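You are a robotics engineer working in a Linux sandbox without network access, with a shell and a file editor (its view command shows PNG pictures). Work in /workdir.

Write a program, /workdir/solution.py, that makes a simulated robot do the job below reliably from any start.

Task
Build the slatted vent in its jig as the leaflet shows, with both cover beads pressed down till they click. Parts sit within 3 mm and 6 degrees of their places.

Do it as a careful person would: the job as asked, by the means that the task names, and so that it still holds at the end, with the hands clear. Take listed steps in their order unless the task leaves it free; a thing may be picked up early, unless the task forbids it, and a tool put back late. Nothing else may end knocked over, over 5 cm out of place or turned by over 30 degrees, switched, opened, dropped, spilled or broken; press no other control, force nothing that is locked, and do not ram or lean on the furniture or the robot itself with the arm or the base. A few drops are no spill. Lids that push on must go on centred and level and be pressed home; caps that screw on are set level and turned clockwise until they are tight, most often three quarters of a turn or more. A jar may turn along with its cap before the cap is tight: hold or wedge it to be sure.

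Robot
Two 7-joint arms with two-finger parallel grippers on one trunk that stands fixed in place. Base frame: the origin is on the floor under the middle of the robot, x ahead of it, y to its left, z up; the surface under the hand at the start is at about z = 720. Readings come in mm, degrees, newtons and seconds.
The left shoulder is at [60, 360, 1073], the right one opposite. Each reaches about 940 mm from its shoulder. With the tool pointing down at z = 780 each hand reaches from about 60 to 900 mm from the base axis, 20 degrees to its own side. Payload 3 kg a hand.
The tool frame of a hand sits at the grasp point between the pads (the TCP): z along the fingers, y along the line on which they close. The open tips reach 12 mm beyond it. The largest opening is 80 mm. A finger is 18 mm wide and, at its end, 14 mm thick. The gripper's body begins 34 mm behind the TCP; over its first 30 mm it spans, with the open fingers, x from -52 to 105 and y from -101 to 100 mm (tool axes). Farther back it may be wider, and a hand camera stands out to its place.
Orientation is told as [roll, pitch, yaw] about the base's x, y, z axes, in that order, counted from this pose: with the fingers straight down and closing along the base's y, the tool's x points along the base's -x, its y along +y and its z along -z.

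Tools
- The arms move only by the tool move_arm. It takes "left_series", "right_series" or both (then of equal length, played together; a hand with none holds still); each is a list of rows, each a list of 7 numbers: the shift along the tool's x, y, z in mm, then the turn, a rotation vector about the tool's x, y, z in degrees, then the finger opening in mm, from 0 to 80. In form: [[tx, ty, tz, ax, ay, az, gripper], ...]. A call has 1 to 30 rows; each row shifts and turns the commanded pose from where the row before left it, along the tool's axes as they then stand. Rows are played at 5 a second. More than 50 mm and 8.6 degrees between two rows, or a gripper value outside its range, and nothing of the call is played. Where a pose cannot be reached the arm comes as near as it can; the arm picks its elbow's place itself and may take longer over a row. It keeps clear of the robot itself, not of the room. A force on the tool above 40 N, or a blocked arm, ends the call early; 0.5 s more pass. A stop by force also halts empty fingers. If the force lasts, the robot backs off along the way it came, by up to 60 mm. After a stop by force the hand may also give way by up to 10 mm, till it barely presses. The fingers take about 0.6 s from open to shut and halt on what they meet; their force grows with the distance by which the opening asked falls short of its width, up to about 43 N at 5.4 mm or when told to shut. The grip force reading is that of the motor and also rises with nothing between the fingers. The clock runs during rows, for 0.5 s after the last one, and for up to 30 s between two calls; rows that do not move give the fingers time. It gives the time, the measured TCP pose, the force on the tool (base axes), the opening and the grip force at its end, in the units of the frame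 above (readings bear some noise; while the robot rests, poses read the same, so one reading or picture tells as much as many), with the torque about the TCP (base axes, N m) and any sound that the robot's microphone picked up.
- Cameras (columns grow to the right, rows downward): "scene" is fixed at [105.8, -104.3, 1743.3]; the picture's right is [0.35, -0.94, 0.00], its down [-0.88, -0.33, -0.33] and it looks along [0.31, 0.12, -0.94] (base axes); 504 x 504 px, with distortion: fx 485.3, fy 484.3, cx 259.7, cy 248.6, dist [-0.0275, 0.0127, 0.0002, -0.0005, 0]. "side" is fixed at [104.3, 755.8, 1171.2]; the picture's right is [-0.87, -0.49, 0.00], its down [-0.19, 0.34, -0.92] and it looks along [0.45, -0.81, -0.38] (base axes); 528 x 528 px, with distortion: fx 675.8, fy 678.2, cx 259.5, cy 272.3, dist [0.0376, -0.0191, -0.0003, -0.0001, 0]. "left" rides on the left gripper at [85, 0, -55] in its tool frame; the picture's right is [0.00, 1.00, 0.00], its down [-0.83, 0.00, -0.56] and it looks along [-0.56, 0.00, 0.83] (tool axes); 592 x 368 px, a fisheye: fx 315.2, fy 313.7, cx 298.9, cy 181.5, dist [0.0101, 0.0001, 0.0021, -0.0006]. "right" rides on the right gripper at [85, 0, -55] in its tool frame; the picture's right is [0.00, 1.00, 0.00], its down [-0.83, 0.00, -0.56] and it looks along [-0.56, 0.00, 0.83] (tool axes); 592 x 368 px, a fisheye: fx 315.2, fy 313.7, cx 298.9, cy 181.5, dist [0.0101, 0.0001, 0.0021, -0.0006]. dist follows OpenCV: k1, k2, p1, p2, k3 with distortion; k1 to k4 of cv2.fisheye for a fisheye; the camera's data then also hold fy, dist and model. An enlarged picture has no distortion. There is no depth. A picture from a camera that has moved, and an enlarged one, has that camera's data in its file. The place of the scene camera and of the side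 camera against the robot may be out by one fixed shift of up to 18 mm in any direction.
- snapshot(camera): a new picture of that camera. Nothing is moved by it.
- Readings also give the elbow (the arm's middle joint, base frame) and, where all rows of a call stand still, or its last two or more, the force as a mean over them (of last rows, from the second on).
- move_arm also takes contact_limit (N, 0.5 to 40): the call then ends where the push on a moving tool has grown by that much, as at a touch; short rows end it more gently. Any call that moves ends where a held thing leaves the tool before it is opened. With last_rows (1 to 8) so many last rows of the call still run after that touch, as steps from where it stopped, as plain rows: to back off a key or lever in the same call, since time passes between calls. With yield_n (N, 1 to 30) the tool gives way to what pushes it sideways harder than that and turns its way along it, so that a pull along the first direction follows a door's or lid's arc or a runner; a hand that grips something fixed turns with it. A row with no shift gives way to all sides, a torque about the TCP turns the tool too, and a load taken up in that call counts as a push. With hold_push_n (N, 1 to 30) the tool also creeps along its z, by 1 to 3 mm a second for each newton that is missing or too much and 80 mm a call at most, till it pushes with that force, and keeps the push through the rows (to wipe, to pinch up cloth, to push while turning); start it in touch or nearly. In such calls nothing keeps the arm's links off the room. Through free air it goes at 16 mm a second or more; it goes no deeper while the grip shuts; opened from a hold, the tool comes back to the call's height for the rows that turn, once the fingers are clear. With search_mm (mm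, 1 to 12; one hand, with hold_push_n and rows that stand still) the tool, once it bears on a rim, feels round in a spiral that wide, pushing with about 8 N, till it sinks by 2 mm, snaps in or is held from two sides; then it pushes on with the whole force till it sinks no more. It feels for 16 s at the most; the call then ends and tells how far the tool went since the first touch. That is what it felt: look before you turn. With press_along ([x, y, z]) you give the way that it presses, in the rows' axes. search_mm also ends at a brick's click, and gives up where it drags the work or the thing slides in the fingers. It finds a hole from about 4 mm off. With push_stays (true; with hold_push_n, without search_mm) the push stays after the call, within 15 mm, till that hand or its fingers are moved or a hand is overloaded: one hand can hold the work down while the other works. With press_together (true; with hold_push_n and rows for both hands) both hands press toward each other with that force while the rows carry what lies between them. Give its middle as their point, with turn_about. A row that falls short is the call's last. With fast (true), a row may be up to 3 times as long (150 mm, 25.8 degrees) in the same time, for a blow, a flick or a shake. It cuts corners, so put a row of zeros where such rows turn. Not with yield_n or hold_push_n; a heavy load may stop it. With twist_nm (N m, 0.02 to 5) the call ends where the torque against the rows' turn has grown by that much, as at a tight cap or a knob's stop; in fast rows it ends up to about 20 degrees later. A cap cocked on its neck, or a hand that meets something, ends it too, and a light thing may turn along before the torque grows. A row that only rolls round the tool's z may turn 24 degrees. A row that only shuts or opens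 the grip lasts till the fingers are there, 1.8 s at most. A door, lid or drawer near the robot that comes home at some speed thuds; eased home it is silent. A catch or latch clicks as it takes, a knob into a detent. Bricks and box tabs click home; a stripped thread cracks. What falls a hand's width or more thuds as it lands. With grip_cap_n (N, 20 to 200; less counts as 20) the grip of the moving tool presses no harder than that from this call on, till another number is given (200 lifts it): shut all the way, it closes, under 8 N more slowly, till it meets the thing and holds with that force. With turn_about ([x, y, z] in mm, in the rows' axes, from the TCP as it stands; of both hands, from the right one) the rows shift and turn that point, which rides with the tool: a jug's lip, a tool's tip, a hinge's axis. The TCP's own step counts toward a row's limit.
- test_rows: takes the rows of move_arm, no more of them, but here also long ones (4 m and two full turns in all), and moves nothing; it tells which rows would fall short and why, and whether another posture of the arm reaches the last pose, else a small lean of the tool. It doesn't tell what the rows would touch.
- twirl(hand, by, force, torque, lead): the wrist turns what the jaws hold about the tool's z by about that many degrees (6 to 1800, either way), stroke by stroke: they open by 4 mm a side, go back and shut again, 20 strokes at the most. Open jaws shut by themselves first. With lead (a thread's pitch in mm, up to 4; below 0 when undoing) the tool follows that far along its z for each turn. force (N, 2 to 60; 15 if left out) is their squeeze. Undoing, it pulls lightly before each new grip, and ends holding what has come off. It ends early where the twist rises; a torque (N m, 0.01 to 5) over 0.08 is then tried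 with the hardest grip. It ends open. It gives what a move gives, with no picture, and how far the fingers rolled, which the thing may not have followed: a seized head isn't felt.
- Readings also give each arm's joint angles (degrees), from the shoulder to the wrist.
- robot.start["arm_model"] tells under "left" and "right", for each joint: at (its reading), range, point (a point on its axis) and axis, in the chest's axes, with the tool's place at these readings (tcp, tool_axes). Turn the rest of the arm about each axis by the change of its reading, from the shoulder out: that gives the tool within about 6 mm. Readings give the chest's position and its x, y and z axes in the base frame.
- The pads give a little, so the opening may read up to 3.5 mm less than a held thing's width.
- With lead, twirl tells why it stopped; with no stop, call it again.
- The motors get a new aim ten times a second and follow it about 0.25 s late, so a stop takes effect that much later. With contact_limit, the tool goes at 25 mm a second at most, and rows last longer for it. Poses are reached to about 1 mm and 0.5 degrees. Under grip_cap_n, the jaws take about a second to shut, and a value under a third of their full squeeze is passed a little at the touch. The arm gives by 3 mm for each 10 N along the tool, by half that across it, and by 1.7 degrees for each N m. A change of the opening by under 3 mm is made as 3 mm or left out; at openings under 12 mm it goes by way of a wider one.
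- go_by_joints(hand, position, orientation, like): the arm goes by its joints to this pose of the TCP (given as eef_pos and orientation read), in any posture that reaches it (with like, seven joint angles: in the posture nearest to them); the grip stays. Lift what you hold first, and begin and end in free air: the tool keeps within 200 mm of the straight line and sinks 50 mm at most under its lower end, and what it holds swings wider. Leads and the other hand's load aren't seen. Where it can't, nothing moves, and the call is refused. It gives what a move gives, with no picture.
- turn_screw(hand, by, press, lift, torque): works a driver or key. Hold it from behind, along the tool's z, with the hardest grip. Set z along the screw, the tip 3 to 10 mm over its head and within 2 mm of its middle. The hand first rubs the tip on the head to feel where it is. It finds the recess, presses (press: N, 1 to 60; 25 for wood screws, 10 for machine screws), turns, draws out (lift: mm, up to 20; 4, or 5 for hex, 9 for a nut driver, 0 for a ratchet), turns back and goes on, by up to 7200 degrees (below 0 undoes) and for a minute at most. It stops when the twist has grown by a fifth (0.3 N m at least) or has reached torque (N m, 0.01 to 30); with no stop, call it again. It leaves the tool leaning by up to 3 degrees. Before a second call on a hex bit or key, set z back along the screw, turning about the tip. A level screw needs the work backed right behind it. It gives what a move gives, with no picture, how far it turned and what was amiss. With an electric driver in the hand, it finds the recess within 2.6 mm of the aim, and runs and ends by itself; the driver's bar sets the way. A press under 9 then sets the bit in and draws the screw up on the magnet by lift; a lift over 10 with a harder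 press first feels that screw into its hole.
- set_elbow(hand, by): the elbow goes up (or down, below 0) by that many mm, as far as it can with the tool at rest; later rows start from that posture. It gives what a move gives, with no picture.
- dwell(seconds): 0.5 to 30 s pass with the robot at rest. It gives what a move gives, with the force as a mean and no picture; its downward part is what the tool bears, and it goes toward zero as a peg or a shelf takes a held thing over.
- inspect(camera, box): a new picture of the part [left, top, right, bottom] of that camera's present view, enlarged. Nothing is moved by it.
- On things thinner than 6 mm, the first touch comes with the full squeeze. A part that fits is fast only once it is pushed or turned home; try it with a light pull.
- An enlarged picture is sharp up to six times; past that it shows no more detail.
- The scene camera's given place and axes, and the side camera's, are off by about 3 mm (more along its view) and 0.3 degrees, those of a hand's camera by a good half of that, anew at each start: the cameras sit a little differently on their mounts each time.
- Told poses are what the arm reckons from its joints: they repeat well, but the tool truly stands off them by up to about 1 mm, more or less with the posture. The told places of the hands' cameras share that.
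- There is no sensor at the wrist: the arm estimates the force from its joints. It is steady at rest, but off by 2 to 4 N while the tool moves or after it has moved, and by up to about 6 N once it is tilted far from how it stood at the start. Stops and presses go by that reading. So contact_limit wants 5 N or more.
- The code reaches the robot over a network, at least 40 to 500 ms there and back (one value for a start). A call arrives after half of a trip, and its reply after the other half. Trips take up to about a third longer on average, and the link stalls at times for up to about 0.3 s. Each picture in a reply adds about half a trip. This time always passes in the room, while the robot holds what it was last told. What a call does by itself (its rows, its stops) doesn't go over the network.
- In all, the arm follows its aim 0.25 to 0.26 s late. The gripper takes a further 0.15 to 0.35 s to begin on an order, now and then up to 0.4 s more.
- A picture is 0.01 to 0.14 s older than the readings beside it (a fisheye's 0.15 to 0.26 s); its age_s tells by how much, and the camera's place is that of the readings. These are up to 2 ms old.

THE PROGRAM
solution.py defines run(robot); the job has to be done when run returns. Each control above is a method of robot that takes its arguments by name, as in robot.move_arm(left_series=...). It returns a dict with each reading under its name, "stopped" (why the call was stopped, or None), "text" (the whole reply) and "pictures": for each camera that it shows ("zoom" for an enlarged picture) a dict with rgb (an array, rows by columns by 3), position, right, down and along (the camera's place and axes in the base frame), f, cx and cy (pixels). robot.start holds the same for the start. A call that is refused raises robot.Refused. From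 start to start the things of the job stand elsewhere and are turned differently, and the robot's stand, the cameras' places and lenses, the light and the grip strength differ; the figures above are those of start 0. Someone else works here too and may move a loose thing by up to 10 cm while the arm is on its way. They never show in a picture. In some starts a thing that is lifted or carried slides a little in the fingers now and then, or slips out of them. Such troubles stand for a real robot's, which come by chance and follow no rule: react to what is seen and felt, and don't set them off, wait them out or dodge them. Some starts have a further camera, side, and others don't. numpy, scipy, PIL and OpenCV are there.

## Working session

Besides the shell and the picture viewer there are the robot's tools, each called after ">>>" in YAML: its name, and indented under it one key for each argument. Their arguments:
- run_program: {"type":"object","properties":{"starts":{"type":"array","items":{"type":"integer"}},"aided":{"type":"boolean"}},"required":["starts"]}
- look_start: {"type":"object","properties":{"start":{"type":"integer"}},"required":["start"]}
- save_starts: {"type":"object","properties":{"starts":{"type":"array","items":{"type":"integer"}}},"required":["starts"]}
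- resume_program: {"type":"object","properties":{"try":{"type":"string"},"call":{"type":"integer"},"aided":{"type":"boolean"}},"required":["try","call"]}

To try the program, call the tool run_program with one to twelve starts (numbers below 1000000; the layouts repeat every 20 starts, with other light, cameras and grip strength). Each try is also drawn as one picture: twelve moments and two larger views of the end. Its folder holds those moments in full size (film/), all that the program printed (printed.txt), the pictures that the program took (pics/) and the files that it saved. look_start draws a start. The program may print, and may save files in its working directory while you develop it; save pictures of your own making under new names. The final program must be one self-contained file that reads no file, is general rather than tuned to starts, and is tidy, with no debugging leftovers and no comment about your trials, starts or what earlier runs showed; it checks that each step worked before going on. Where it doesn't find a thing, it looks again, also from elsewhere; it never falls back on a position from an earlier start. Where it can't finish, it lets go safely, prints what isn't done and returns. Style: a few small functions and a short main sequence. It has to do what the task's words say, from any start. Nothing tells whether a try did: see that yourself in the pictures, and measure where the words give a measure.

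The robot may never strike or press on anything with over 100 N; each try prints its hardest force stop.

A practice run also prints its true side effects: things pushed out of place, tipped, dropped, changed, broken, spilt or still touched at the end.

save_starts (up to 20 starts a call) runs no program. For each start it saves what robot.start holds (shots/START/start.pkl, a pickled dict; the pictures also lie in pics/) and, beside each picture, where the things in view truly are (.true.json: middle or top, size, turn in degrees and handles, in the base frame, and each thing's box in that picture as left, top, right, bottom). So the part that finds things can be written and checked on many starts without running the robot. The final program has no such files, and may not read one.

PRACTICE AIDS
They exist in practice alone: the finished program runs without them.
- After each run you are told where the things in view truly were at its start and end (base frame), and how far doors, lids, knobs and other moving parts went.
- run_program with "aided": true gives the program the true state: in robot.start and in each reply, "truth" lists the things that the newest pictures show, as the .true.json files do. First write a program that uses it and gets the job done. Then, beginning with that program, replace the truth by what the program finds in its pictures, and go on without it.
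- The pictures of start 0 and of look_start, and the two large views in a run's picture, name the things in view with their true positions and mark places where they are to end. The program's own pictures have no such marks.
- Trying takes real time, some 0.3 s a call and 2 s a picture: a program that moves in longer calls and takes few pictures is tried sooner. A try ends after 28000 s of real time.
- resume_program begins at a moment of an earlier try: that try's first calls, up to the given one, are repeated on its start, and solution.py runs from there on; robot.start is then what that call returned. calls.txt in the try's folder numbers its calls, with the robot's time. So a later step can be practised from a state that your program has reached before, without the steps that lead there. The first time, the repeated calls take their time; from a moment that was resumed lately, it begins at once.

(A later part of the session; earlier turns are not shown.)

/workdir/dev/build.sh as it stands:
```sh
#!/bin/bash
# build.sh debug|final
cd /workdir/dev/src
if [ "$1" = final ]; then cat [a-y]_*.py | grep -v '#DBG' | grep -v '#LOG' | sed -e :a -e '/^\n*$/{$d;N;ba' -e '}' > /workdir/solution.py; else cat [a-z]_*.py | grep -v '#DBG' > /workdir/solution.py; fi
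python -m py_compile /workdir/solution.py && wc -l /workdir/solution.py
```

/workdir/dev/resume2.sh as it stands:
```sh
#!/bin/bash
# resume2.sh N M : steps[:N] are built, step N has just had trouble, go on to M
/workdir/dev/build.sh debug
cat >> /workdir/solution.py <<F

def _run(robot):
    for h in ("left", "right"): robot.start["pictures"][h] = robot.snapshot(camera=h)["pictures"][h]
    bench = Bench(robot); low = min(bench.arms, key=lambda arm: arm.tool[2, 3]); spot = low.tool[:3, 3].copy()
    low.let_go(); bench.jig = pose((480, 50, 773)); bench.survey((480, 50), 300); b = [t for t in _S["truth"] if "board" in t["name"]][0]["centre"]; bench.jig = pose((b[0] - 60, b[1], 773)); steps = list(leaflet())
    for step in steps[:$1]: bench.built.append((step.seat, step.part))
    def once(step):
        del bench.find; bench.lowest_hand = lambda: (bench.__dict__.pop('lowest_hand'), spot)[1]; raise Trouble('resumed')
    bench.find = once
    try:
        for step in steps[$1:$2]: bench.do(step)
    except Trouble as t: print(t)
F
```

>>> run_program:
  starts: [600,602,604,606,608,610,611,613,615,617,618,619]

```text
start 600: the program ran to its end; ended at 594 s after 407 calls; force stops 0; side effects: none; picture: runs/053_start600/film.png
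truly, at the start (base frame, mm): far vent stile middle [622.0, 176.0, 759.0], turned -86.0 degrees; dovetailed rail middle [411.0, -359.0, 738.0], turned -58.0 degrees; dovetailed rail middle [367.0, -167.0, 755.0], turned 82.0 degrees; vent slat middle [345.0, 275.0, 754.0], turned 0.0 degrees; vent slat middle [387.0, 275.0, 754.0], turned 0.0 degrees; vent slat middle [429.0, 275.0, 754.0], turned 0.0 degrees; vent slat middle [471.0, 275.0, 754.0], turned 0.0 degrees; vent slat middle [513.0, 275.0, 754.0], turned 0.0 degrees; vent slat middle [555.0, 275.0, 754.0], turned 0.0 degrees; walnut cover bead middle [440.0, -218.0, 753.0], turned 0.0 degrees; walnut cover bead middle [440.0, -265.0, 753.0], turned 0.0 degrees; vent kit board middle [460.0, 40.0, 734.0], turned -90.0 degrees; near vent stile middle [325.0, 40.0, 759.0], turned -90.0 degrees; vent leaflet middle [788.0, 43.0, 853.0], turned -93.0 degrees; folded orange t-shirt middle [470.0, 611.0, 749.0], turned -89.0 degrees; folded orange t-shirt middle [476.0, 603.0, 729.0], turned -91.0 degrees
truly, at the end (base frame, mm): far vent stile middle [476.0, 40.0, 759.0], turned -90.0 degrees; dovetailed rail middle [400.0, 148.0, 755.0], turned -90.0 degrees; dovetailed rail middle [401.0, -68.0, 755.0], turned -90.0 degrees; vent slat middle [399.0, 115.0, 756.0], turned -90.0 degrees; vent slat middle [401.0, -5.0, 756.0], turned 90.0 degrees; vent slat middle [400.0, 25.0, 756.0], turned 90.0 degrees; vent slat middle [400.0, -35.0, 756.0], turned 90.0 degrees; vent slat middle [399.0, 55.0, 756.0], turned 90.0 degrees; vent slat middle [400.0, 85.0, 756.0], turned 90.0 degrees; walnut cover bead middle [476.0, 40.0, 778.0], turned 90.0 degrees; walnut cover bead middle [325.0, 40.0, 778.0], turned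 90.0 degrees; folded orange t-shirt middle [470.0, 611.0, 749.0], turned -89.0 degrees; folded orange t-shirt middle [476.0, 603.0, 729.0], turned -91.0 degrees; orange t-shirt middle [774.0, 619.0, 763.0], its own corners (two of the hem, then the upper outer ends) [[684.0, 595.0, 723.0], [780.0, 630.0, 722.0], [687.0, 509.0, 729.0], [707.0, 676.0, 721.0]], the middle of its top edge [877.0, 588.0, 722.0], 12% lying open
the fingers do not get down beside the rail
right arm stopped: stopped in row 3 (right hand): the held thing left the tool; the commanded pose is now the measured one
The vent is built.

start 602: the program ran to its end; ended at 420 s after 319 calls; force stops 0; side effects: none; picture: runs/053_start602/film.png
truly, at the start (base frame, mm): far vent stile middle [665.0, 157.0, 759.0], turned 91.0 degrees; dovetailed rail middle [427.0, -100.0, 755.0], turned -90.0 degrees; dovetailed rail middle [593.0, -100.0, 755.0], turned -90.0 degrees; vent slat middle [395.0, 325.0, 754.0], turned 0.0 degrees; vent slat middle [437.0, 325.0, 754.0], turned 0.0 degrees; vent slat middle [479.0, 325.0, 754.0], turned 0.0 degrees; vent slat middle [521.0, 325.0, 754.0], turned 0.0 degrees; vent slat middle [563.0, 325.0, 754.0], turned 0.0 degrees; vent slat middle [605.0, 325.0, 754.0], turned 0.0 degrees; walnut cover bead middle [490.0, -168.0, 753.0], turned 0.0 degrees; walnut cover bead middle [490.0, -215.0, 753.0], turned 0.0 degrees; vent kit board middle [510.0, 90.0, 734.0], turned -90.0 degrees; vent leaflet middle [819.0, 135.0, 853.0], turned -93.0 degrees; near vent stile middle [375.0, 90.0, 759.0], turned -90.0 degrees; folded orange t-shirt middle [520.0, 661.0, 749.0], turned -89.0 degrees; folded orange t-shirt middle [526.0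, 653.0, 729.0], turned -91.0 degrees
truly, at the end (base frame, mm): far vent stile middle [526.0, 90.0, 759.0], turned -90.0 degrees; dovetailed rail middle [450.0, -18.0, 755.0], turned -90.0 degrees; dovetailed rail middle [450.0, 198.0, 755.0], turned -90.0 degrees; vent slat middle [450.0, 104.0, 756.0], turned 90.0 degrees; vent slat middle [450.0, 164.0, 756.0], turned 90.0 degrees; vent slat middle [450.0, 74.0, 756.0], turned 90.0 degrees; vent slat middle [449.0, 134.0, 756.0], turned 90.0 degrees; vent slat middle [449.0, 14.0, 756.0], turned 90.0 degrees; vent slat middle [449.0, 44.0, 756.0], turned 90.0 degrees; walnut cover bead middle [526.0, 90.0, 778.0], turned 90.0 degrees; walnut cover bead middle [375.0, 90.0, 778.0], turned 90.0 degrees; folded orange t-shirt middle [520.0, 661.0, 749.0], turned -89.0 degrees; folded orange t-shirt middle [526.0, 653.0, 729.0], turned -91.0 degrees
truly, parts that move: first castor wheel turns from 0 (shut) to 360 (open) degrees: 0 at the start, 0 to 0 on the way, 0 at the end
The vent is built.

start 604: the program ran to its end; ended at 701 s after 462 calls; force stops 0; side effects: none; picture: runs/053_start604/film.png
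truly, at the start (base frame, mm): far vent stile middle [610.0, 40.0, 759.0], turned -90.0 degrees; dovetailed rail middle [427.0, -150.0, 755.0], turned -90.0 degrees; dovetailed rail middle [593.0, -150.0, 755.0], turned -90.0 degrees; vent slat middle [395.0, 275.0, 754.0], turned 0.0 degrees; vent slat middle [437.0, 275.0, 754.0], turned 0.0 degrees; vent slat middle [479.0, 275.0, 754.0], turned 0.0 degrees; vent slat middle [521.0, 275.0, 754.0], turned 0.0 degrees; vent slat middle [563.0, 275.0, 754.0], turned 0.0 degrees; vent slat middle [605.0, 275.0, 754.0], turned 0.0 degrees; walnut cover bead middle [490.0, -218.0, 753.0], turned 0.0 degrees; walnut cover bead middle [490.0, -265.0, 753.0], turned 0.0 degrees; folded orange t-shirt middle [520.0, 611.0, 749.0], turned -89.0 degrees; folded orange t-shirt middle [526.0, 603.0, 729.0], turned -91.0 degrees; vent leaflet middle [824.0, 45.0, 853.0], turned -94.0 degrees; vent kit board middle [510.0, 40.0, 734.0], turned -90.0 degrees; near vent stile middle [375.0, 40.0, 759.0], turned -90.0 degrees
truly, at the end (base frame, mm): far vent stile middle [526.0, 40.0, 759.0], turned -90.0 degrees; dovetailed rail middle [451.0, -68.0, 755.0], turned -90.0 degrees; dovetailed rail middle [450.0, 148.0, 755.0], turned -90.0 degrees; vent slat middle [450.0, -35.0, 756.0], turned 90.0 degrees; vent slat middle [451.0, 25.0, 756.0], turned 90.0 degrees; vent slat middle [451.0, -5.0, 756.0], turned 90.0 degrees; vent slat middle [450.0, 115.0, 756.0], turned 90.0 degrees; vent slat middle [449.0, 55.0, 756.0], turned 90.0 degrees; vent slat middle [449.0, 85.0, 756.0], turned 90.0 degrees; walnut cover bead middle [526.0, 40.0, 778.0], turned 90.0 degrees; walnut cover bead middle [375.0, 40.0, 778.0], turned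 90.0 degrees; folded orange t-shirt middle [520.0, 611.0, 749.0], turned -89.0 degrees; folded orange t-shirt middle [526.0, 603.0, 729.0], turned -91.0 degrees
the fingers do not get down beside the rail
right arm stopped: stopped in row 5 (right hand): the held thing left the tool; the commanded pose is now the measured one
left arm stopped: stopped in row 3 (left hand): the held thing left the tool; the commanded pose is now the measured one
The vent is built.

start 606: the program ran to its end; ended at 478 s after 338 calls; force stops 0; side effects: none; picture: runs/053_start606/film.png
truly, at the start (base frame, mm): far vent stile middle [560.0, -10.0, 759.0], turned -90.0 degrees; dovetailed rail middle [336.0, -197.0, 755.0], turned -111.0 degrees; dovetailed rail middle [543.0, -200.0, 755.0], turned -90.0 degrees; vent slat middle [345.0, 225.0, 754.0], turned 0.0 degrees; vent slat middle [387.0, 225.0, 754.0], turned 0.0 degrees; vent slat middle [429.0, 225.0, 754.0], turned 0.0 degrees; vent slat middle [471.0, 225.0, 754.0], turned 0.0 degrees; vent slat middle [513.0, 225.0, 754.0], turned 0.0 degrees; vent slat middle [555.0, 225.0, 754.0], turned 0.0 degrees; walnut cover bead middle [440.0, -268.0, 753.0], turned 0.0 degrees; walnut cover bead middle [440.0, -315.0, 753.0], turned 0.0 degrees; vent leaflet middle [783.0, 79.0, 853.0], turned -94.0 degrees; folded orange t-shirt middle [470.0, 561.0, 749.0], turned -89.0 degrees; vent kit board middle [460.0, -10.0, 734.0], turned -90.0 degrees; folded orange t-shirt middle [476.0, 553.0, 729.0], turned -91.0 degrees; orange t-shirt middle [775.0, 569.0, 763.0], its own corners (two of the hem, then the upper outer ends) [[684.0, 545.0, 723.0], [780.0, 580.0, 722.0], [687.0, 459.0, 729.0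], [707.0, 626.0, 721.0]], the middle of its top edge [878.0, 537.0, 722.0], 12% lying open
truly, at the end (base frame, mm): far vent stile middle [476.0, -10.0, 759.0], turned -90.0 degrees; dovetailed rail middle [400.0, -118.0, 755.0], turned -90.0 degrees; dovetailed rail middle [400.0, 98.0, 755.0], turned -90.0 degrees; vent slat middle [400.0, 35.0, 756.0], turned -90.0 degrees; vent slat middle [401.0, -25.0, 756.0], turned 90.0 degrees; vent slat middle [400.0, -55.0, 756.0], turned 90.0 degrees; vent slat middle [400.0, -85.0, 756.0], turned 90.0 degrees; vent slat middle [400.0, 5.0, 756.0], turned 90.0 degrees; vent slat middle [400.0, 65.0, 756.0], turned 90.0 degrees; walnut cover bead middle [476.0, -10.0, 778.0], turned 90.0 degrees; walnut cover bead middle [325.0, -10.0, 778.0], turned 90.0 degrees; folded orange t-shirt middle [470.0, 561.0, 749.0], turned -89.0 degrees; folded orange t-shirt middle [476.0, 553.0, 729.0], turned -91.0 degrees; orange t-shirt middle [775.0, 569.0, 763.0], its own corners (two of the hem, then the upper outer ends) [[684.0, 545.0, 723.0], [780.0, 580.0, 722.0], [687.0, 459.0, 729.0], [707.0, 626.0, 721.0]], the middle of its top edge [878.0, 537.0, 722.0], 12% lying open
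The vent is built.

start 608: the program ran to its end; ended at 712 s after 409 calls; force stops 0; side effects: none; picture: runs/053_start608/film.png
truly, at the start (base frame, mm): far vent stile middle [710.0, 90.0, 759.0], turned -90.0 degrees; dovetailed rail middle [532.0, -290.0, 738.0], turned 64.0 degrees; dovetailed rail middle [511.0, -94.0, 755.0], turned 107.0 degrees; vent slat middle [495.0, 325.0, 754.0], turned 0.0 degrees; vent slat middle [537.0, 325.0, 754.0], turned 0.0 degrees; vent slat middle [579.0, 325.0, 754.0], turned 0.0 degrees; vent slat middle [621.0, 325.0, 754.0], turned 0.0 degrees; vent slat middle [663.0, 325.0, 754.0], turned 0.0 degrees; vent slat middle [705.0, 325.0, 754.0], turned 0.0 degrees; walnut cover bead middle [590.0, -168.0, 753.0], turned 0.0 degrees; walnut cover bead middle [590.0, -215.0, 753.0], turned 0.0 degrees; near vent stile middle [475.0, 90.0, 759.0], turned -90.0 degrees; vent kit board middle [610.0, 90.0, 734.0], turned -90.0 degrees; folded orange t-shirt middle [620.0, 661.0, 749.0], turned -89.0 degrees; folded orange t-shirt middle [626.0, 653.0, 729.0], turned -91.0 degrees
truly, at the end (base frame, mm): far vent stile middle [626.0, 90.0, 759.0], turned -90.0 degrees; dovetailed rail middle [550.0, 198.0, 755.0], turned 90.0 degrees; dovetailed rail middle [550.0, -18.0, 755.0], turned 90.0 degrees; vent slat middle [550.0, 165.0, 756.0], turned 90.0 degrees; vent slat middle [549.0, 105.0, 756.0], turned 90.0 degrees; vent slat middle [550.0, 135.0, 756.0], turned 90.0 degrees; vent slat middle [550.0, 15.0, 756.0], turned 90.0 degrees; vent slat middle [549.0, 45.0, 756.0], turned 90.0 degrees; vent slat middle [550.0, 75.0, 756.0], turned 90.0 degrees; walnut cover bead middle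 [626.0, 90.0, 778.0], turned 90.0 degrees; walnut cover bead middle [475.0, 90.0, 778.0], turned 90.0 degrees; folded orange t-shirt middle [620.0, 661.0, 749.0], turned -89.0 degrees; folded orange t-shirt middle [626.0, 653.0, 729.0], turned -91.0 degrees
right arm stopped: stopped in row 4 (right hand): the held thing left the tool; the commanded pose is now the measured one
the rail is not in the fingers
The vent is built.

start 610: the program ran to its end; ended at 420 s after 326 calls; force stops 0; side effects: none; picture: runs/053_start610/film.png
truly, at the start (base frame, mm): far vent stile middle [710.0, 90.0, 759.0], turned -90.0 degrees; dovetailed rail middle [527.0, -100.0, 755.0], turned -90.0 degrees; dovetailed rail middle [663.0, -279.0, 738.0], turned -95.0 degrees; vent slat middle [495.0, 325.0, 754.0], turned 0.0 degrees; vent slat middle [537.0, 325.0, 754.0], turned 0.0 degrees; vent slat middle [579.0, 325.0, 754.0], turned 0.0 degrees; vent slat middle [621.0, 325.0, 754.0], turned 0.0 degrees; vent slat middle [663.0, 325.0, 754.0], turned 0.0 degrees; vent slat middle [705.0, 325.0, 754.0], turned 0.0 degrees; walnut cover bead middle [590.0, -168.0, 753.0], turned 0.0 degrees; walnut cover bead middle [590.0, -215.0, 753.0], turned 0.0 degrees; near vent stile middle [475.0, 90.0, 759.0], turned -90.0 degrees; vent kit board middle [610.0, 90.0, 734.0], turned -90.0 degrees
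truly, at the end (base frame, mm): far vent stile middle [626.0, 90.0, 759.0], turned -90.0 degrees; dovetailed rail middle [551.0, -18.0, 755.0], turned -90.0 degrees; dovetailed rail middle [550.0, 198.0, 755.0], turned -90.0 degrees; vent slat middle [550.0, 105.0, 756.0], turned 90.0 degrees; vent slat middle [550.0, 135.0, 756.0], turned 90.0 degrees; vent slat middle [551.0, 165.0, 756.0], turned 90.0 degrees; vent slat middle [551.0, 15.0, 756.0], turned 90.0 degrees; vent slat middle [550.0, 45.0, 756.0], turned 90.0 degrees; vent slat middle [550.0, 75.0, 756.0], turned 90.0 degrees; walnut cover bead middle [626.0, 90.0, 778.0], turned 90.0 degrees; walnut cover bead middle [475.0, 91.0, 778.0], turned 90.0 degrees; folded orange t-shirt middle [620.0, 661.0, 749.0], turned -89.0 degrees; folded orange t-shirt middle [626.0, 653.0, 729.0], turned -91.0 degrees
The vent is built.

start 611: the program ran to its end; ended at 575 s after 373 calls; force stops 0; side effects: none; picture: runs/053_start611/film.png
truly, at the start (base frame, mm): far vent stile middle [660.0, 140.0, 759.0], turned -90.0 degrees; dovetailed rail middle [478.0, -27.0, 755.0], turned 98.0 degrees; dovetailed rail middle [483.0, -224.0, 738.0], turned -105.0 degrees; vent slat middle [445.0, 375.0, 754.0], turned 0.0 degrees; vent slat middle [487.0, 375.0, 754.0], turned 0.0 degrees; vent slat middle [529.0, 375.0, 754.0], turned 0.0 degrees; vent slat middle [571.0, 375.0, 754.0], turned 0.0 degrees; vent slat middle [613.0, 375.0, 754.0], turned 0.0 degrees; vent slat middle [655.0, 375.0, 754.0], turned 0.0 degrees; walnut cover bead middle [540.0, -118.0, 753.0], turned 0.0 degrees; walnut cover bead middle [540.0, -165.0, 753.0], turned 0.0 degrees; vent kit board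 middle [560.0, 140.0, 734.0], turned -90.0 degrees; near vent stile middle [425.0, 140.0, 759.0], turned -90.0 degrees; vent leaflet middle [865.0, 258.0, 853.0], turned -88.0 degrees
truly, at the end (base frame, mm): far vent stile middle [575.0, 140.0, 759.0], turned -90.0 degrees; dovetailed rail middle [501.0, 32.0, 755.0], turned -90.0 degrees; dovetailed rail middle [501.0, 248.0, 755.0], turned -90.0 degrees; vent slat middle [501.0, 155.0, 756.0], turned 90.0 degrees; vent slat middle [501.0, 185.0, 756.0], turned 90.0 degrees; vent slat middle [501.0, 215.0, 756.0], turned 90.0 degrees; vent slat middle [500.0, 65.0, 756.0], turned 90.0 degrees; vent slat middle [501.0, 95.0, 756.0], turned 90.0 degrees; vent slat middle [500.0, 125.0, 756.0], turned 90.0 degrees; walnut cover bead middle [575.0, 140.0, 778.0], turned -90.0 degrees; walnut cover bead middle [426.0, 140.0, 778.0], turned 90.0 degrees; folded orange t-shirt middle [570.0, 711.0, 749.0], turned -89.0 degrees; folded orange t-shirt middle [576.0, 703.0, 729.0], turned -91.0 degrees
left arm stopped: stopped in row 3 (left hand): the held thing left the tool; the commanded pose is now the measured one
The vent is built.

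start 613: the program ran to its end; ended at 503 s after 317 calls; force stops 0; side effects: none; picture: runs/053_start613/film.png
truly, at the start (base frame, mm): far vent stile middle [710.0, -10.0, 759.0], turned -90.0 degrees; dovetailed rail middle [527.0, -200.0, 755.0], turned -90.0 degrees; dovetailed rail middle [693.0, -200.0, 755.0], turned -90.0 degrees; vent slat middle [495.0, 225.0, 754.0], turned 0.0 degrees; vent slat middle [537.0, 225.0, 754.0], turned 0.0 degrees; vent slat middle [579.0, 225.0, 754.0], turned 0.0 degrees; vent slat middle [621.0, 225.0, 754.0], turned 0.0 degrees; vent slat middle [663.0, 225.0, 754.0], turned 0.0 degrees; vent slat middle [705.0, 225.0, 754.0], turned 0.0 degrees; walnut cover bead middle [590.0, -268.0, 753.0], turned 0.0 degrees; walnut cover bead middle [590.0, -315.0, 753.0], turned 0.0 degrees; folded orange t-shirt middle [620.0, 561.0, 749.0], turned -89.0 degrees; folded orange t-shirt middle [626.0, 553.0, 729.0], turned -91.0 degrees; vent kit board middle [610.0, -10.0, 734.0], turned -90.0 degrees; near vent stile middle [475.0, -10.0, 759.0], turned -90.0 degrees
truly, at the end (base frame, mm): far vent stile middle [626.0, -11.0, 759.0], turned -90.0 degrees; dovetailed rail middle [551.0, -118.0, 755.0], turned -90.0 degrees; dovetailed rail middle [551.0, 98.0, 755.0], turned -90.0 degrees; vent slat middle [551.0, -26.0, 756.0], turned 90.0 degrees; vent slat middle [550.0, -56.0, 756.0], turned 90.0 degrees; vent slat middle [550.0, -86.0, 756.0], turned 90.0 degrees; vent slat middle [550.0, 64.0, 756.0], turned 90.0 degrees; vent slat middle [550.0, 4.0, 756.0], turned 90.0 degrees; vent slat middle [550.0, 34.0, 756.0], turned 90.0 degrees; walnut cover bead middle [626.0, -11.0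, 778.0], turned 90.0 degrees; walnut cover bead middle [475.0, -10.0, 778.0], turned 90.0 degrees; folded orange t-shirt middle [620.0, 561.0, 749.0], turned -89.0 degrees; folded orange t-shirt middle [626.0, 553.0, 729.0], turned -91.0 degrees
The vent is built.

start 615: the program ran to its end; ended at 498 s after 332 calls; force stops 0; side effects: none; picture: runs/053_start615/film.png
truly, at the start (base frame, mm): far vent stile middle [760.0, 40.0, 759.0], turned -90.0 degrees; dovetailed rail middle [648.0, -304.0, 738.0], turned 90.0 degrees; dovetailed rail middle [743.0, -150.0, 755.0], turned -90.0 degrees; vent slat middle [545.0, 275.0, 754.0], turned 0.0 degrees; vent slat middle [587.0, 275.0, 754.0], turned 0.0 degrees; vent slat middle [629.0, 275.0, 754.0], turned 0.0 degrees; vent slat middle [671.0, 275.0, 754.0], turned 0.0 degrees; vent slat middle [713.0, 275.0, 754.0], turned 0.0 degrees; vent slat middle [755.0, 275.0, 754.0], turned 0.0 degrees; walnut cover bead middle [640.0, -218.0, 753.0], turned 0.0 degrees; walnut cover bead middle [640.0, -265.0, 753.0], turned 0.0 degrees; near vent stile middle [525.0, 40.0, 759.0], turned -90.0 degrees; vent kit board middle [660.0, 40.0, 734.0], turned -90.0 degrees
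truly, at the end (base frame, mm): far vent stile middle [676.0, 40.0, 759.0], turned -90.0 degrees; dovetailed rail middle [600.0, -68.0, 755.0], turned 90.0 degrees; dovetailed rail middle [600.0, 148.0, 755.0], turned -90.0 degrees; vent slat middle [599.0, 55.0, 756.0], turned 90.0 degrees; vent slat middle [600.0, 85.0, 756.0], turned 90.0 degrees; vent slat middle [601.0, 25.0, 756.0], turned 90.0 degrees; vent slat middle [601.0, -35.0, 756.0], turned 90.0 degrees; vent slat middle [599.0, 115.0, 756.0], turned 90.0 degrees; vent slat middle [600.0, -5.0, 756.0], turned 90.0 degrees; walnut cover bead middle [676.0, 40.0, 778.0], turned 90.0 degrees; walnut cover bead middle [525.0, 40.0, 778.0], turned 90.0 degrees; folded orange t-shirt middle [670.0, 611.0, 749.0], turned -89.0 degrees; folded orange t-shirt middle [676.0, 603.0, 729.0], turned -91.0 degrees
The vent is built.

start 617: the program ran to its end; ended at 629 s after 399 calls; force stops 0; side effects: none; picture: runs/053_start617/film.png
truly, at the start (base frame, mm): far vent stile middle [560.0, -10.0, 759.0], turned -90.0 degrees; dovetailed rail middle [377.0, -200.0, 755.0], turned -90.0 degrees; dovetailed rail middle [543.0, -200.0, 755.0], turned -90.0 degrees; vent slat middle [345.0, 225.0, 754.0], turned 0.0 degrees; vent slat middle [387.0, 225.0, 754.0], turned 0.0 degrees; vent slat middle [429.0, 225.0, 754.0], turned 0.0 degrees; vent slat middle [471.0, 225.0, 754.0], turned 0.0 degrees; vent slat middle [513.0, 225.0, 754.0], turned 0.0 degrees; vent slat middle [555.0, 225.0, 754.0], turned 0.0 degrees; walnut cover bead middle [440.0, -268.0, 753.0], turned 0.0 degrees; walnut cover bead middle [440.0, -315.0, 753.0], turned 0.0 degrees; buffing cloth middle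 [798.0, -414.0, 739.0], its own corners [[778.0, -262.0, 729.0], [787.0, -424.0, 721.0], [846.0, -522.0, 721.0], [724.0, -386.0, 721.0]], 27% lying open; vent kit board middle [460.0, -10.0, 734.0], turned -90.0 degrees; vent leaflet middle [779.0, 101.0, 853.0], turned -85.0 degrees; near vent stile middle [325.0, -10.0, 759.0], turned -90.0 degrees
truly, at the end (base frame, mm): far vent stile middle [476.0, -10.0, 759.0], turned -90.0 degrees; dovetailed rail middle [401.0, -118.0, 755.0], turned 90.0 degrees; dovetailed rail middle [401.0, 98.0, 755.0], turned -90.0 degrees; vent slat middle [401.0, 65.0, 756.0], turned -90.0 degrees; vent slat middle [400.0, 5.0, 756.0], turned 90.0 degrees; vent slat middle [400.0, -25.0, 756.0], turned 90.0 degrees; vent slat middle [401.0, 35.0, 756.0], turned 90.0 degrees; vent slat middle [400.0, -55.0, 756.0], turned 90.0 degrees; vent slat middle [401.0, -85.0, 756.0], turned 90.0 degrees; walnut cover bead middle [476.0, -10.0, 778.0], turned 90.0 degrees; walnut cover bead middle [325.0, -10.0, 778.0], turned 90.0 degrees; folded orange t-shirt middle [470.0, 561.0, 749.0], turned -89.0 degrees; folded orange t-shirt middle [476.0, 553.0, 729.0], turned -91.0 degrees; orange t-shirt middle [774.0, 569.0, 763.0], its own corners (two of the hem, then the upper outer ends) [[684.0, 545.0, 723.0], [780.0, 580.0, 722.0], [687.0, 459.0, 729.0], [707.0, 626.0, 721.0]], the middle of its top edge [877.0, 538.0, 722.0], 12% lying open
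left arm stopped: stopped in row 5 (left hand): the held thing left the tool; the commanded pose is now the measured one
The vent is built.

start 618: the program ran to its end; ended at 507 s after 328 calls; force stops 0; side effects: none; picture: runs/053_start618/film.png
truly, at the start (base frame, mm): far vent stile middle [610.0, 140.0, 759.0], turned -90.0 degrees; dovetailed rail middle [427.0, -50.0, 755.0], turned -90.0 degrees; dovetailed rail middle [593.0, -50.0, 755.0], turned -90.0 degrees; vent slat middle [395.0, 375.0, 754.0], turned 0.0 degrees; vent slat middle [437.0, 375.0, 754.0], turned 0.0 degrees; vent slat middle [479.0, 375.0, 754.0], turned 0.0 degrees; vent slat middle [521.0, 375.0, 754.0], turned 0.0 degrees; vent slat middle [563.0, 375.0, 754.0], turned 0.0 degrees; vent slat middle [605.0, 375.0, 754.0], turned 0.0 degrees; walnut cover bead middle [490.0, -118.0, 753.0], turned 0.0 degrees; walnut cover bead middle [490.0, -165.0, 753.0], turned 0.0 degrees; near vent stile middle [375.0, 140.0, 759.0], turned -90.0 degrees; vent kit board middle [510.0, 140.0, 734.0], turned -90.0 degrees; folded orange t-shirt middle [520.0, 711.0, 749.0], turned -89.0 degrees; folded orange t-shirt middle [526.0, 703.0, 729.0], turned -91.0 degrees; vent leaflet middle [832.0, 163.0, 853.0], turned -88.0 degrees
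truly, at the end (base frame, mm): far vent stile middle [526.0, 140.0, 759.0], turned -90.0 degrees; dovetailed rail middle [451.0, 32.0, 755.0], turned 90.0 degrees; dovetailed rail middle [451.0, 248.0, 755.0], turned -90.0 degrees; vent slat middle [450.0, 155.0, 756.0], turned 90.0 degrees; vent slat middle [450.0, 185.0, 756.0], turned 90.0 degrees; vent slat middle [451.0, 215.0, 756.0], turned 90.0 degrees; vent slat middle [450.0, 65.0, 756.0], turned 90.0 degrees; vent slat middle [450.0, 95.0, 756.0], turned 90.0 degrees; vent slat middle [450.0, 125.0, 756.0], turned 90.0 degrees; walnut cover bead middle [526.0, 140.0, 778.0], turned 90.0 degrees; walnut cover bead middle [375.0, 140.0, 778.0], turned 90.0 degrees; folded orange t-shirt middle [520.0, 711.0, 749.0], turned -89.0 degrees; folded orange t-shirt middle [526.0, 703.0, 729.0], turned -91.0 degrees
The vent is built.

start 619: the program ran to its end; ended at 667 s after 436 calls; force stops 0; side effects: none; picture: runs/053_start619/film.png
truly, at the start (base frame, mm): far vent stile middle [710.0, 140.0, 759.0], turned -90.0 degrees; dovetailed rail middle [518.0, -55.0, 755.0], turned -108.0 degrees; dovetailed rail middle [693.0, -50.0, 755.0], turned -90.0 degrees; vent slat middle [495.0, 375.0, 754.0], turned 0.0 degrees; vent slat middle [537.0, 375.0, 754.0], turned 0.0 degrees; vent slat middle [579.0, 375.0, 754.0], turned 0.0 degrees; vent slat middle [621.0, 375.0, 754.0], turned 0.0 degrees; vent slat middle [663.0, 375.0, 754.0], turned 0.0 degrees; vent slat middle [705.0, 375.0, 754.0], turned 0.0 degrees; walnut cover bead middle [590.0, -118.0, 753.0], turned 0.0 degrees; walnut cover bead middle [590.0, -165.0, 753.0], turned 0.0 degrees; near vent stile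 middle [475.0, 140.0, 759.0], turned -90.0 degrees; vent kit board middle [610.0, 140.0, 734.0], turned -90.0 degrees
truly, at the end (base frame, mm): far vent stile middle [626.0, 140.0, 759.0], turned -90.0 degrees; dovetailed rail middle [551.0, 32.0, 755.0], turned -90.0 degrees; dovetailed rail middle [551.0, 248.0, 755.0], turned -90.0 degrees; vent slat middle [551.0, 185.0, 756.0], turned 90.0 degrees; vent slat middle [549.0, 155.0, 756.0], turned 90.0 degrees; vent slat middle [550.0, 65.0, 756.0], turned 90.0 degrees; vent slat middle [550.0, 215.0, 756.0], turned 90.0 degrees; vent slat middle [550.0, 125.0, 756.0], turned 90.0 degrees; vent slat middle [551.0, 95.0, 756.0], turned 90.0 degrees; walnut cover bead middle [626.0, 140.0, 778.0], turned -90.0 degrees; walnut cover bead middle [475.0, 140.0, 778.0], turned 90.0 degrees; folded orange t-shirt middle [620.0, 711.0, 749.0], turned -89.0 degrees; folded orange t-shirt middle [626.0, 703.0, 729.0], turned -91.0 degrees
right arm stopped: stopped in row 7 (right hand): the held thing left the tool; the commanded pose is now the measured one
right arm stopped: stopped in row 1 (right hand): the held thing left the tool; the commanded pose is now the measured one
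The vent is built.
```

View /workdir/runs/053_start619/film.png

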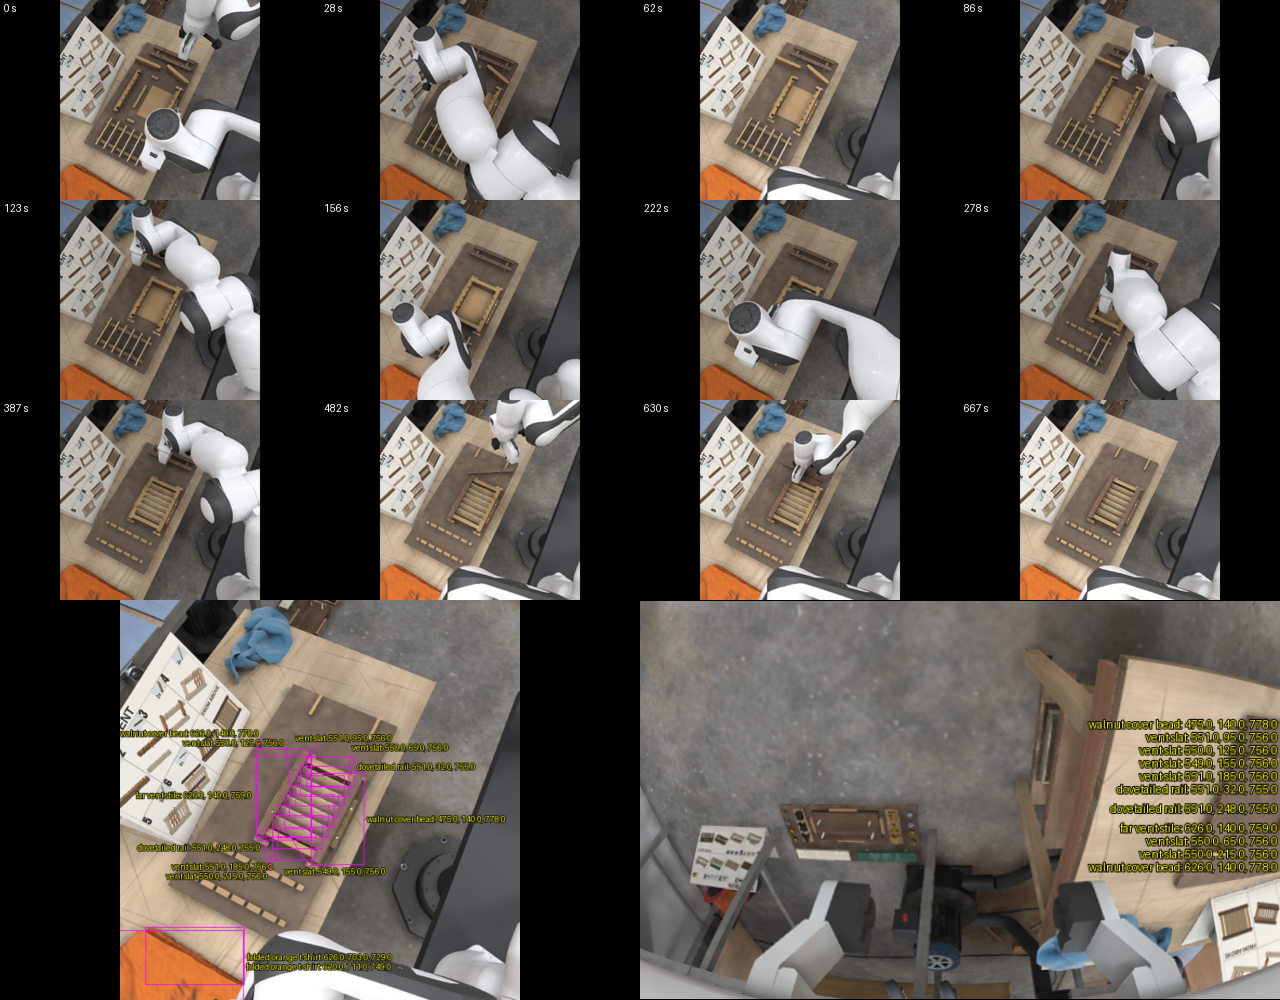

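```bash
cd /workdir/dev; ./resume2.sh 6 9
```

```text
1018 /workdir/solution.py
```

>>> resume_program:
  try: "047_start533"
  call: 297
  aided: true

```text
start 533: the program ran to its end; ended at 763 s after 228 calls; force stops 0; side effects: none; picture: runs/054_start533/film.png
truly, at the start (base frame, mm): far vent stile middle [710.0, -10.0, 759.0], turned -90.0 degrees; dovetailed rail middle [527.0, -200.0, 755.0], turned -90.0 degrees; dovetailed rail middle [693.0, -200.0, 755.0], turned -90.0 degrees; vent slat middle [495.0, 225.0, 754.0], turned 0.0 degrees; vent slat middle [537.0, 225.0, 754.0], turned 0.0 degrees; vent slat middle [579.0, 225.0, 754.0], turned 0.0 degrees; vent slat middle [621.0, 225.0, 754.0], turned 0.0 degrees; vent slat middle [663.0, 225.0, 754.0], turned 0.0 degrees; vent slat middle [705.0, 225.0, 754.0], turned 0.0 degrees; walnut cover bead middle [590.0, -268.0, 753.0], turned 0.0 degrees; walnut cover bead middle [590.0, -315.0, 753.0], turned 0.0 degrees; near vent stile middle [475.0, -10.0, 759.0], turned -90.0 degrees; vent kit board middle [610.0, -10.0, 734.0], turned -90.0 degrees; folded orange t-shirt middle [620.0, 561.0, 749.0], turned -89.0 degrees; folded orange t-shirt middle [626.0, 553.0, 729.0], turned -91.0 degrees
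truly, at the end (base frame, mm): far vent stile middle [626.0, -10.0, 759.0], turned -90.0 degrees; dovetailed rail middle [550.0, -118.0, 755.0], turned -90.0 degrees; dovetailed rail middle [551.0, 98.0, 755.0], turned -90.0 degrees; vent slat middle [550.0, 5.0, 756.0], turned 90.0 degrees; vent slat middle [550.0, 35.0, 756.0], turned 90.0 degrees; vent slat middle [550.0, 65.0, 756.0], turned -90.0 degrees; vent slat middle [549.0, -85.0, 756.0], turned -90.0 degrees; vent slat middle [550.0, -55.0, 756.0], turned 90.0 degrees; vent slat middle [550.0, -25.0, 756.0], turned 90.0 degrees; walnut cover bead middle [590.0, -268.0, 753.0], turned 0.0 degrees; walnut cover bead middle [590.0, -315.0, 753.0], turned 0.0 degrees; near vent stile middle [475.0, -10.0, 759.0], turned -90.0 degrees; vent kit board middle [610.0, -10.0, 734.0], turned -90.0 degrees; vent leaflet middle [938.0, 17.0, 853.0], turned -88.0 degrees
resumed
the fingers do not get down beside the slat
the slat still lies on its side
calls 228 pics 40 sim 763 real 262
```

```bash
cd /workdir; cp dev/final_v6.py solution.py; cmp solution.py runs/053_start600/solution.py && echo restored; grep -E "PRINT|STRAY|FOUND" runs/054_start533/log.txt | cut -c1-200
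```

```text
restored
427.6 PRINT resumed
454.3    STRAY slat views 7 spot [ 430. -570. 1010.] -> None  TRUTH [([573.0, 190.0, 766.0], 17.0, 10)]
473.9    STRAY slat views 10 spot [568. 158. 836.] -> None  TRUTH [([573.0, 190.0, 766.0], 17.0, 10)]
501.8 PRINT the fingers do not get down beside the slat
532.6    FOUND 0.67
532.6    STRAY slat views 17 spot [538. 225. 790.] -> [576. 183. 753.  86.  -8. -68.] | slat est-true [ 0.1 -0.5  0.1] tilt 93 TRUTH [([592.0, 190.0, 752.0], -90.0, 93)]
576.2 PRINT the slat still lies on its side
596.3    FOUND 0.78
596.3    STRAY slat views 21 spot [709. -74. 771.] -> [728. -11. 741. -90.   0. -91.] | slat est-true [ 0.6 -0.7  1. ] tilt 90 TRUTH [([710.0, -10.0, 740.0], 2.0, 90)]
```

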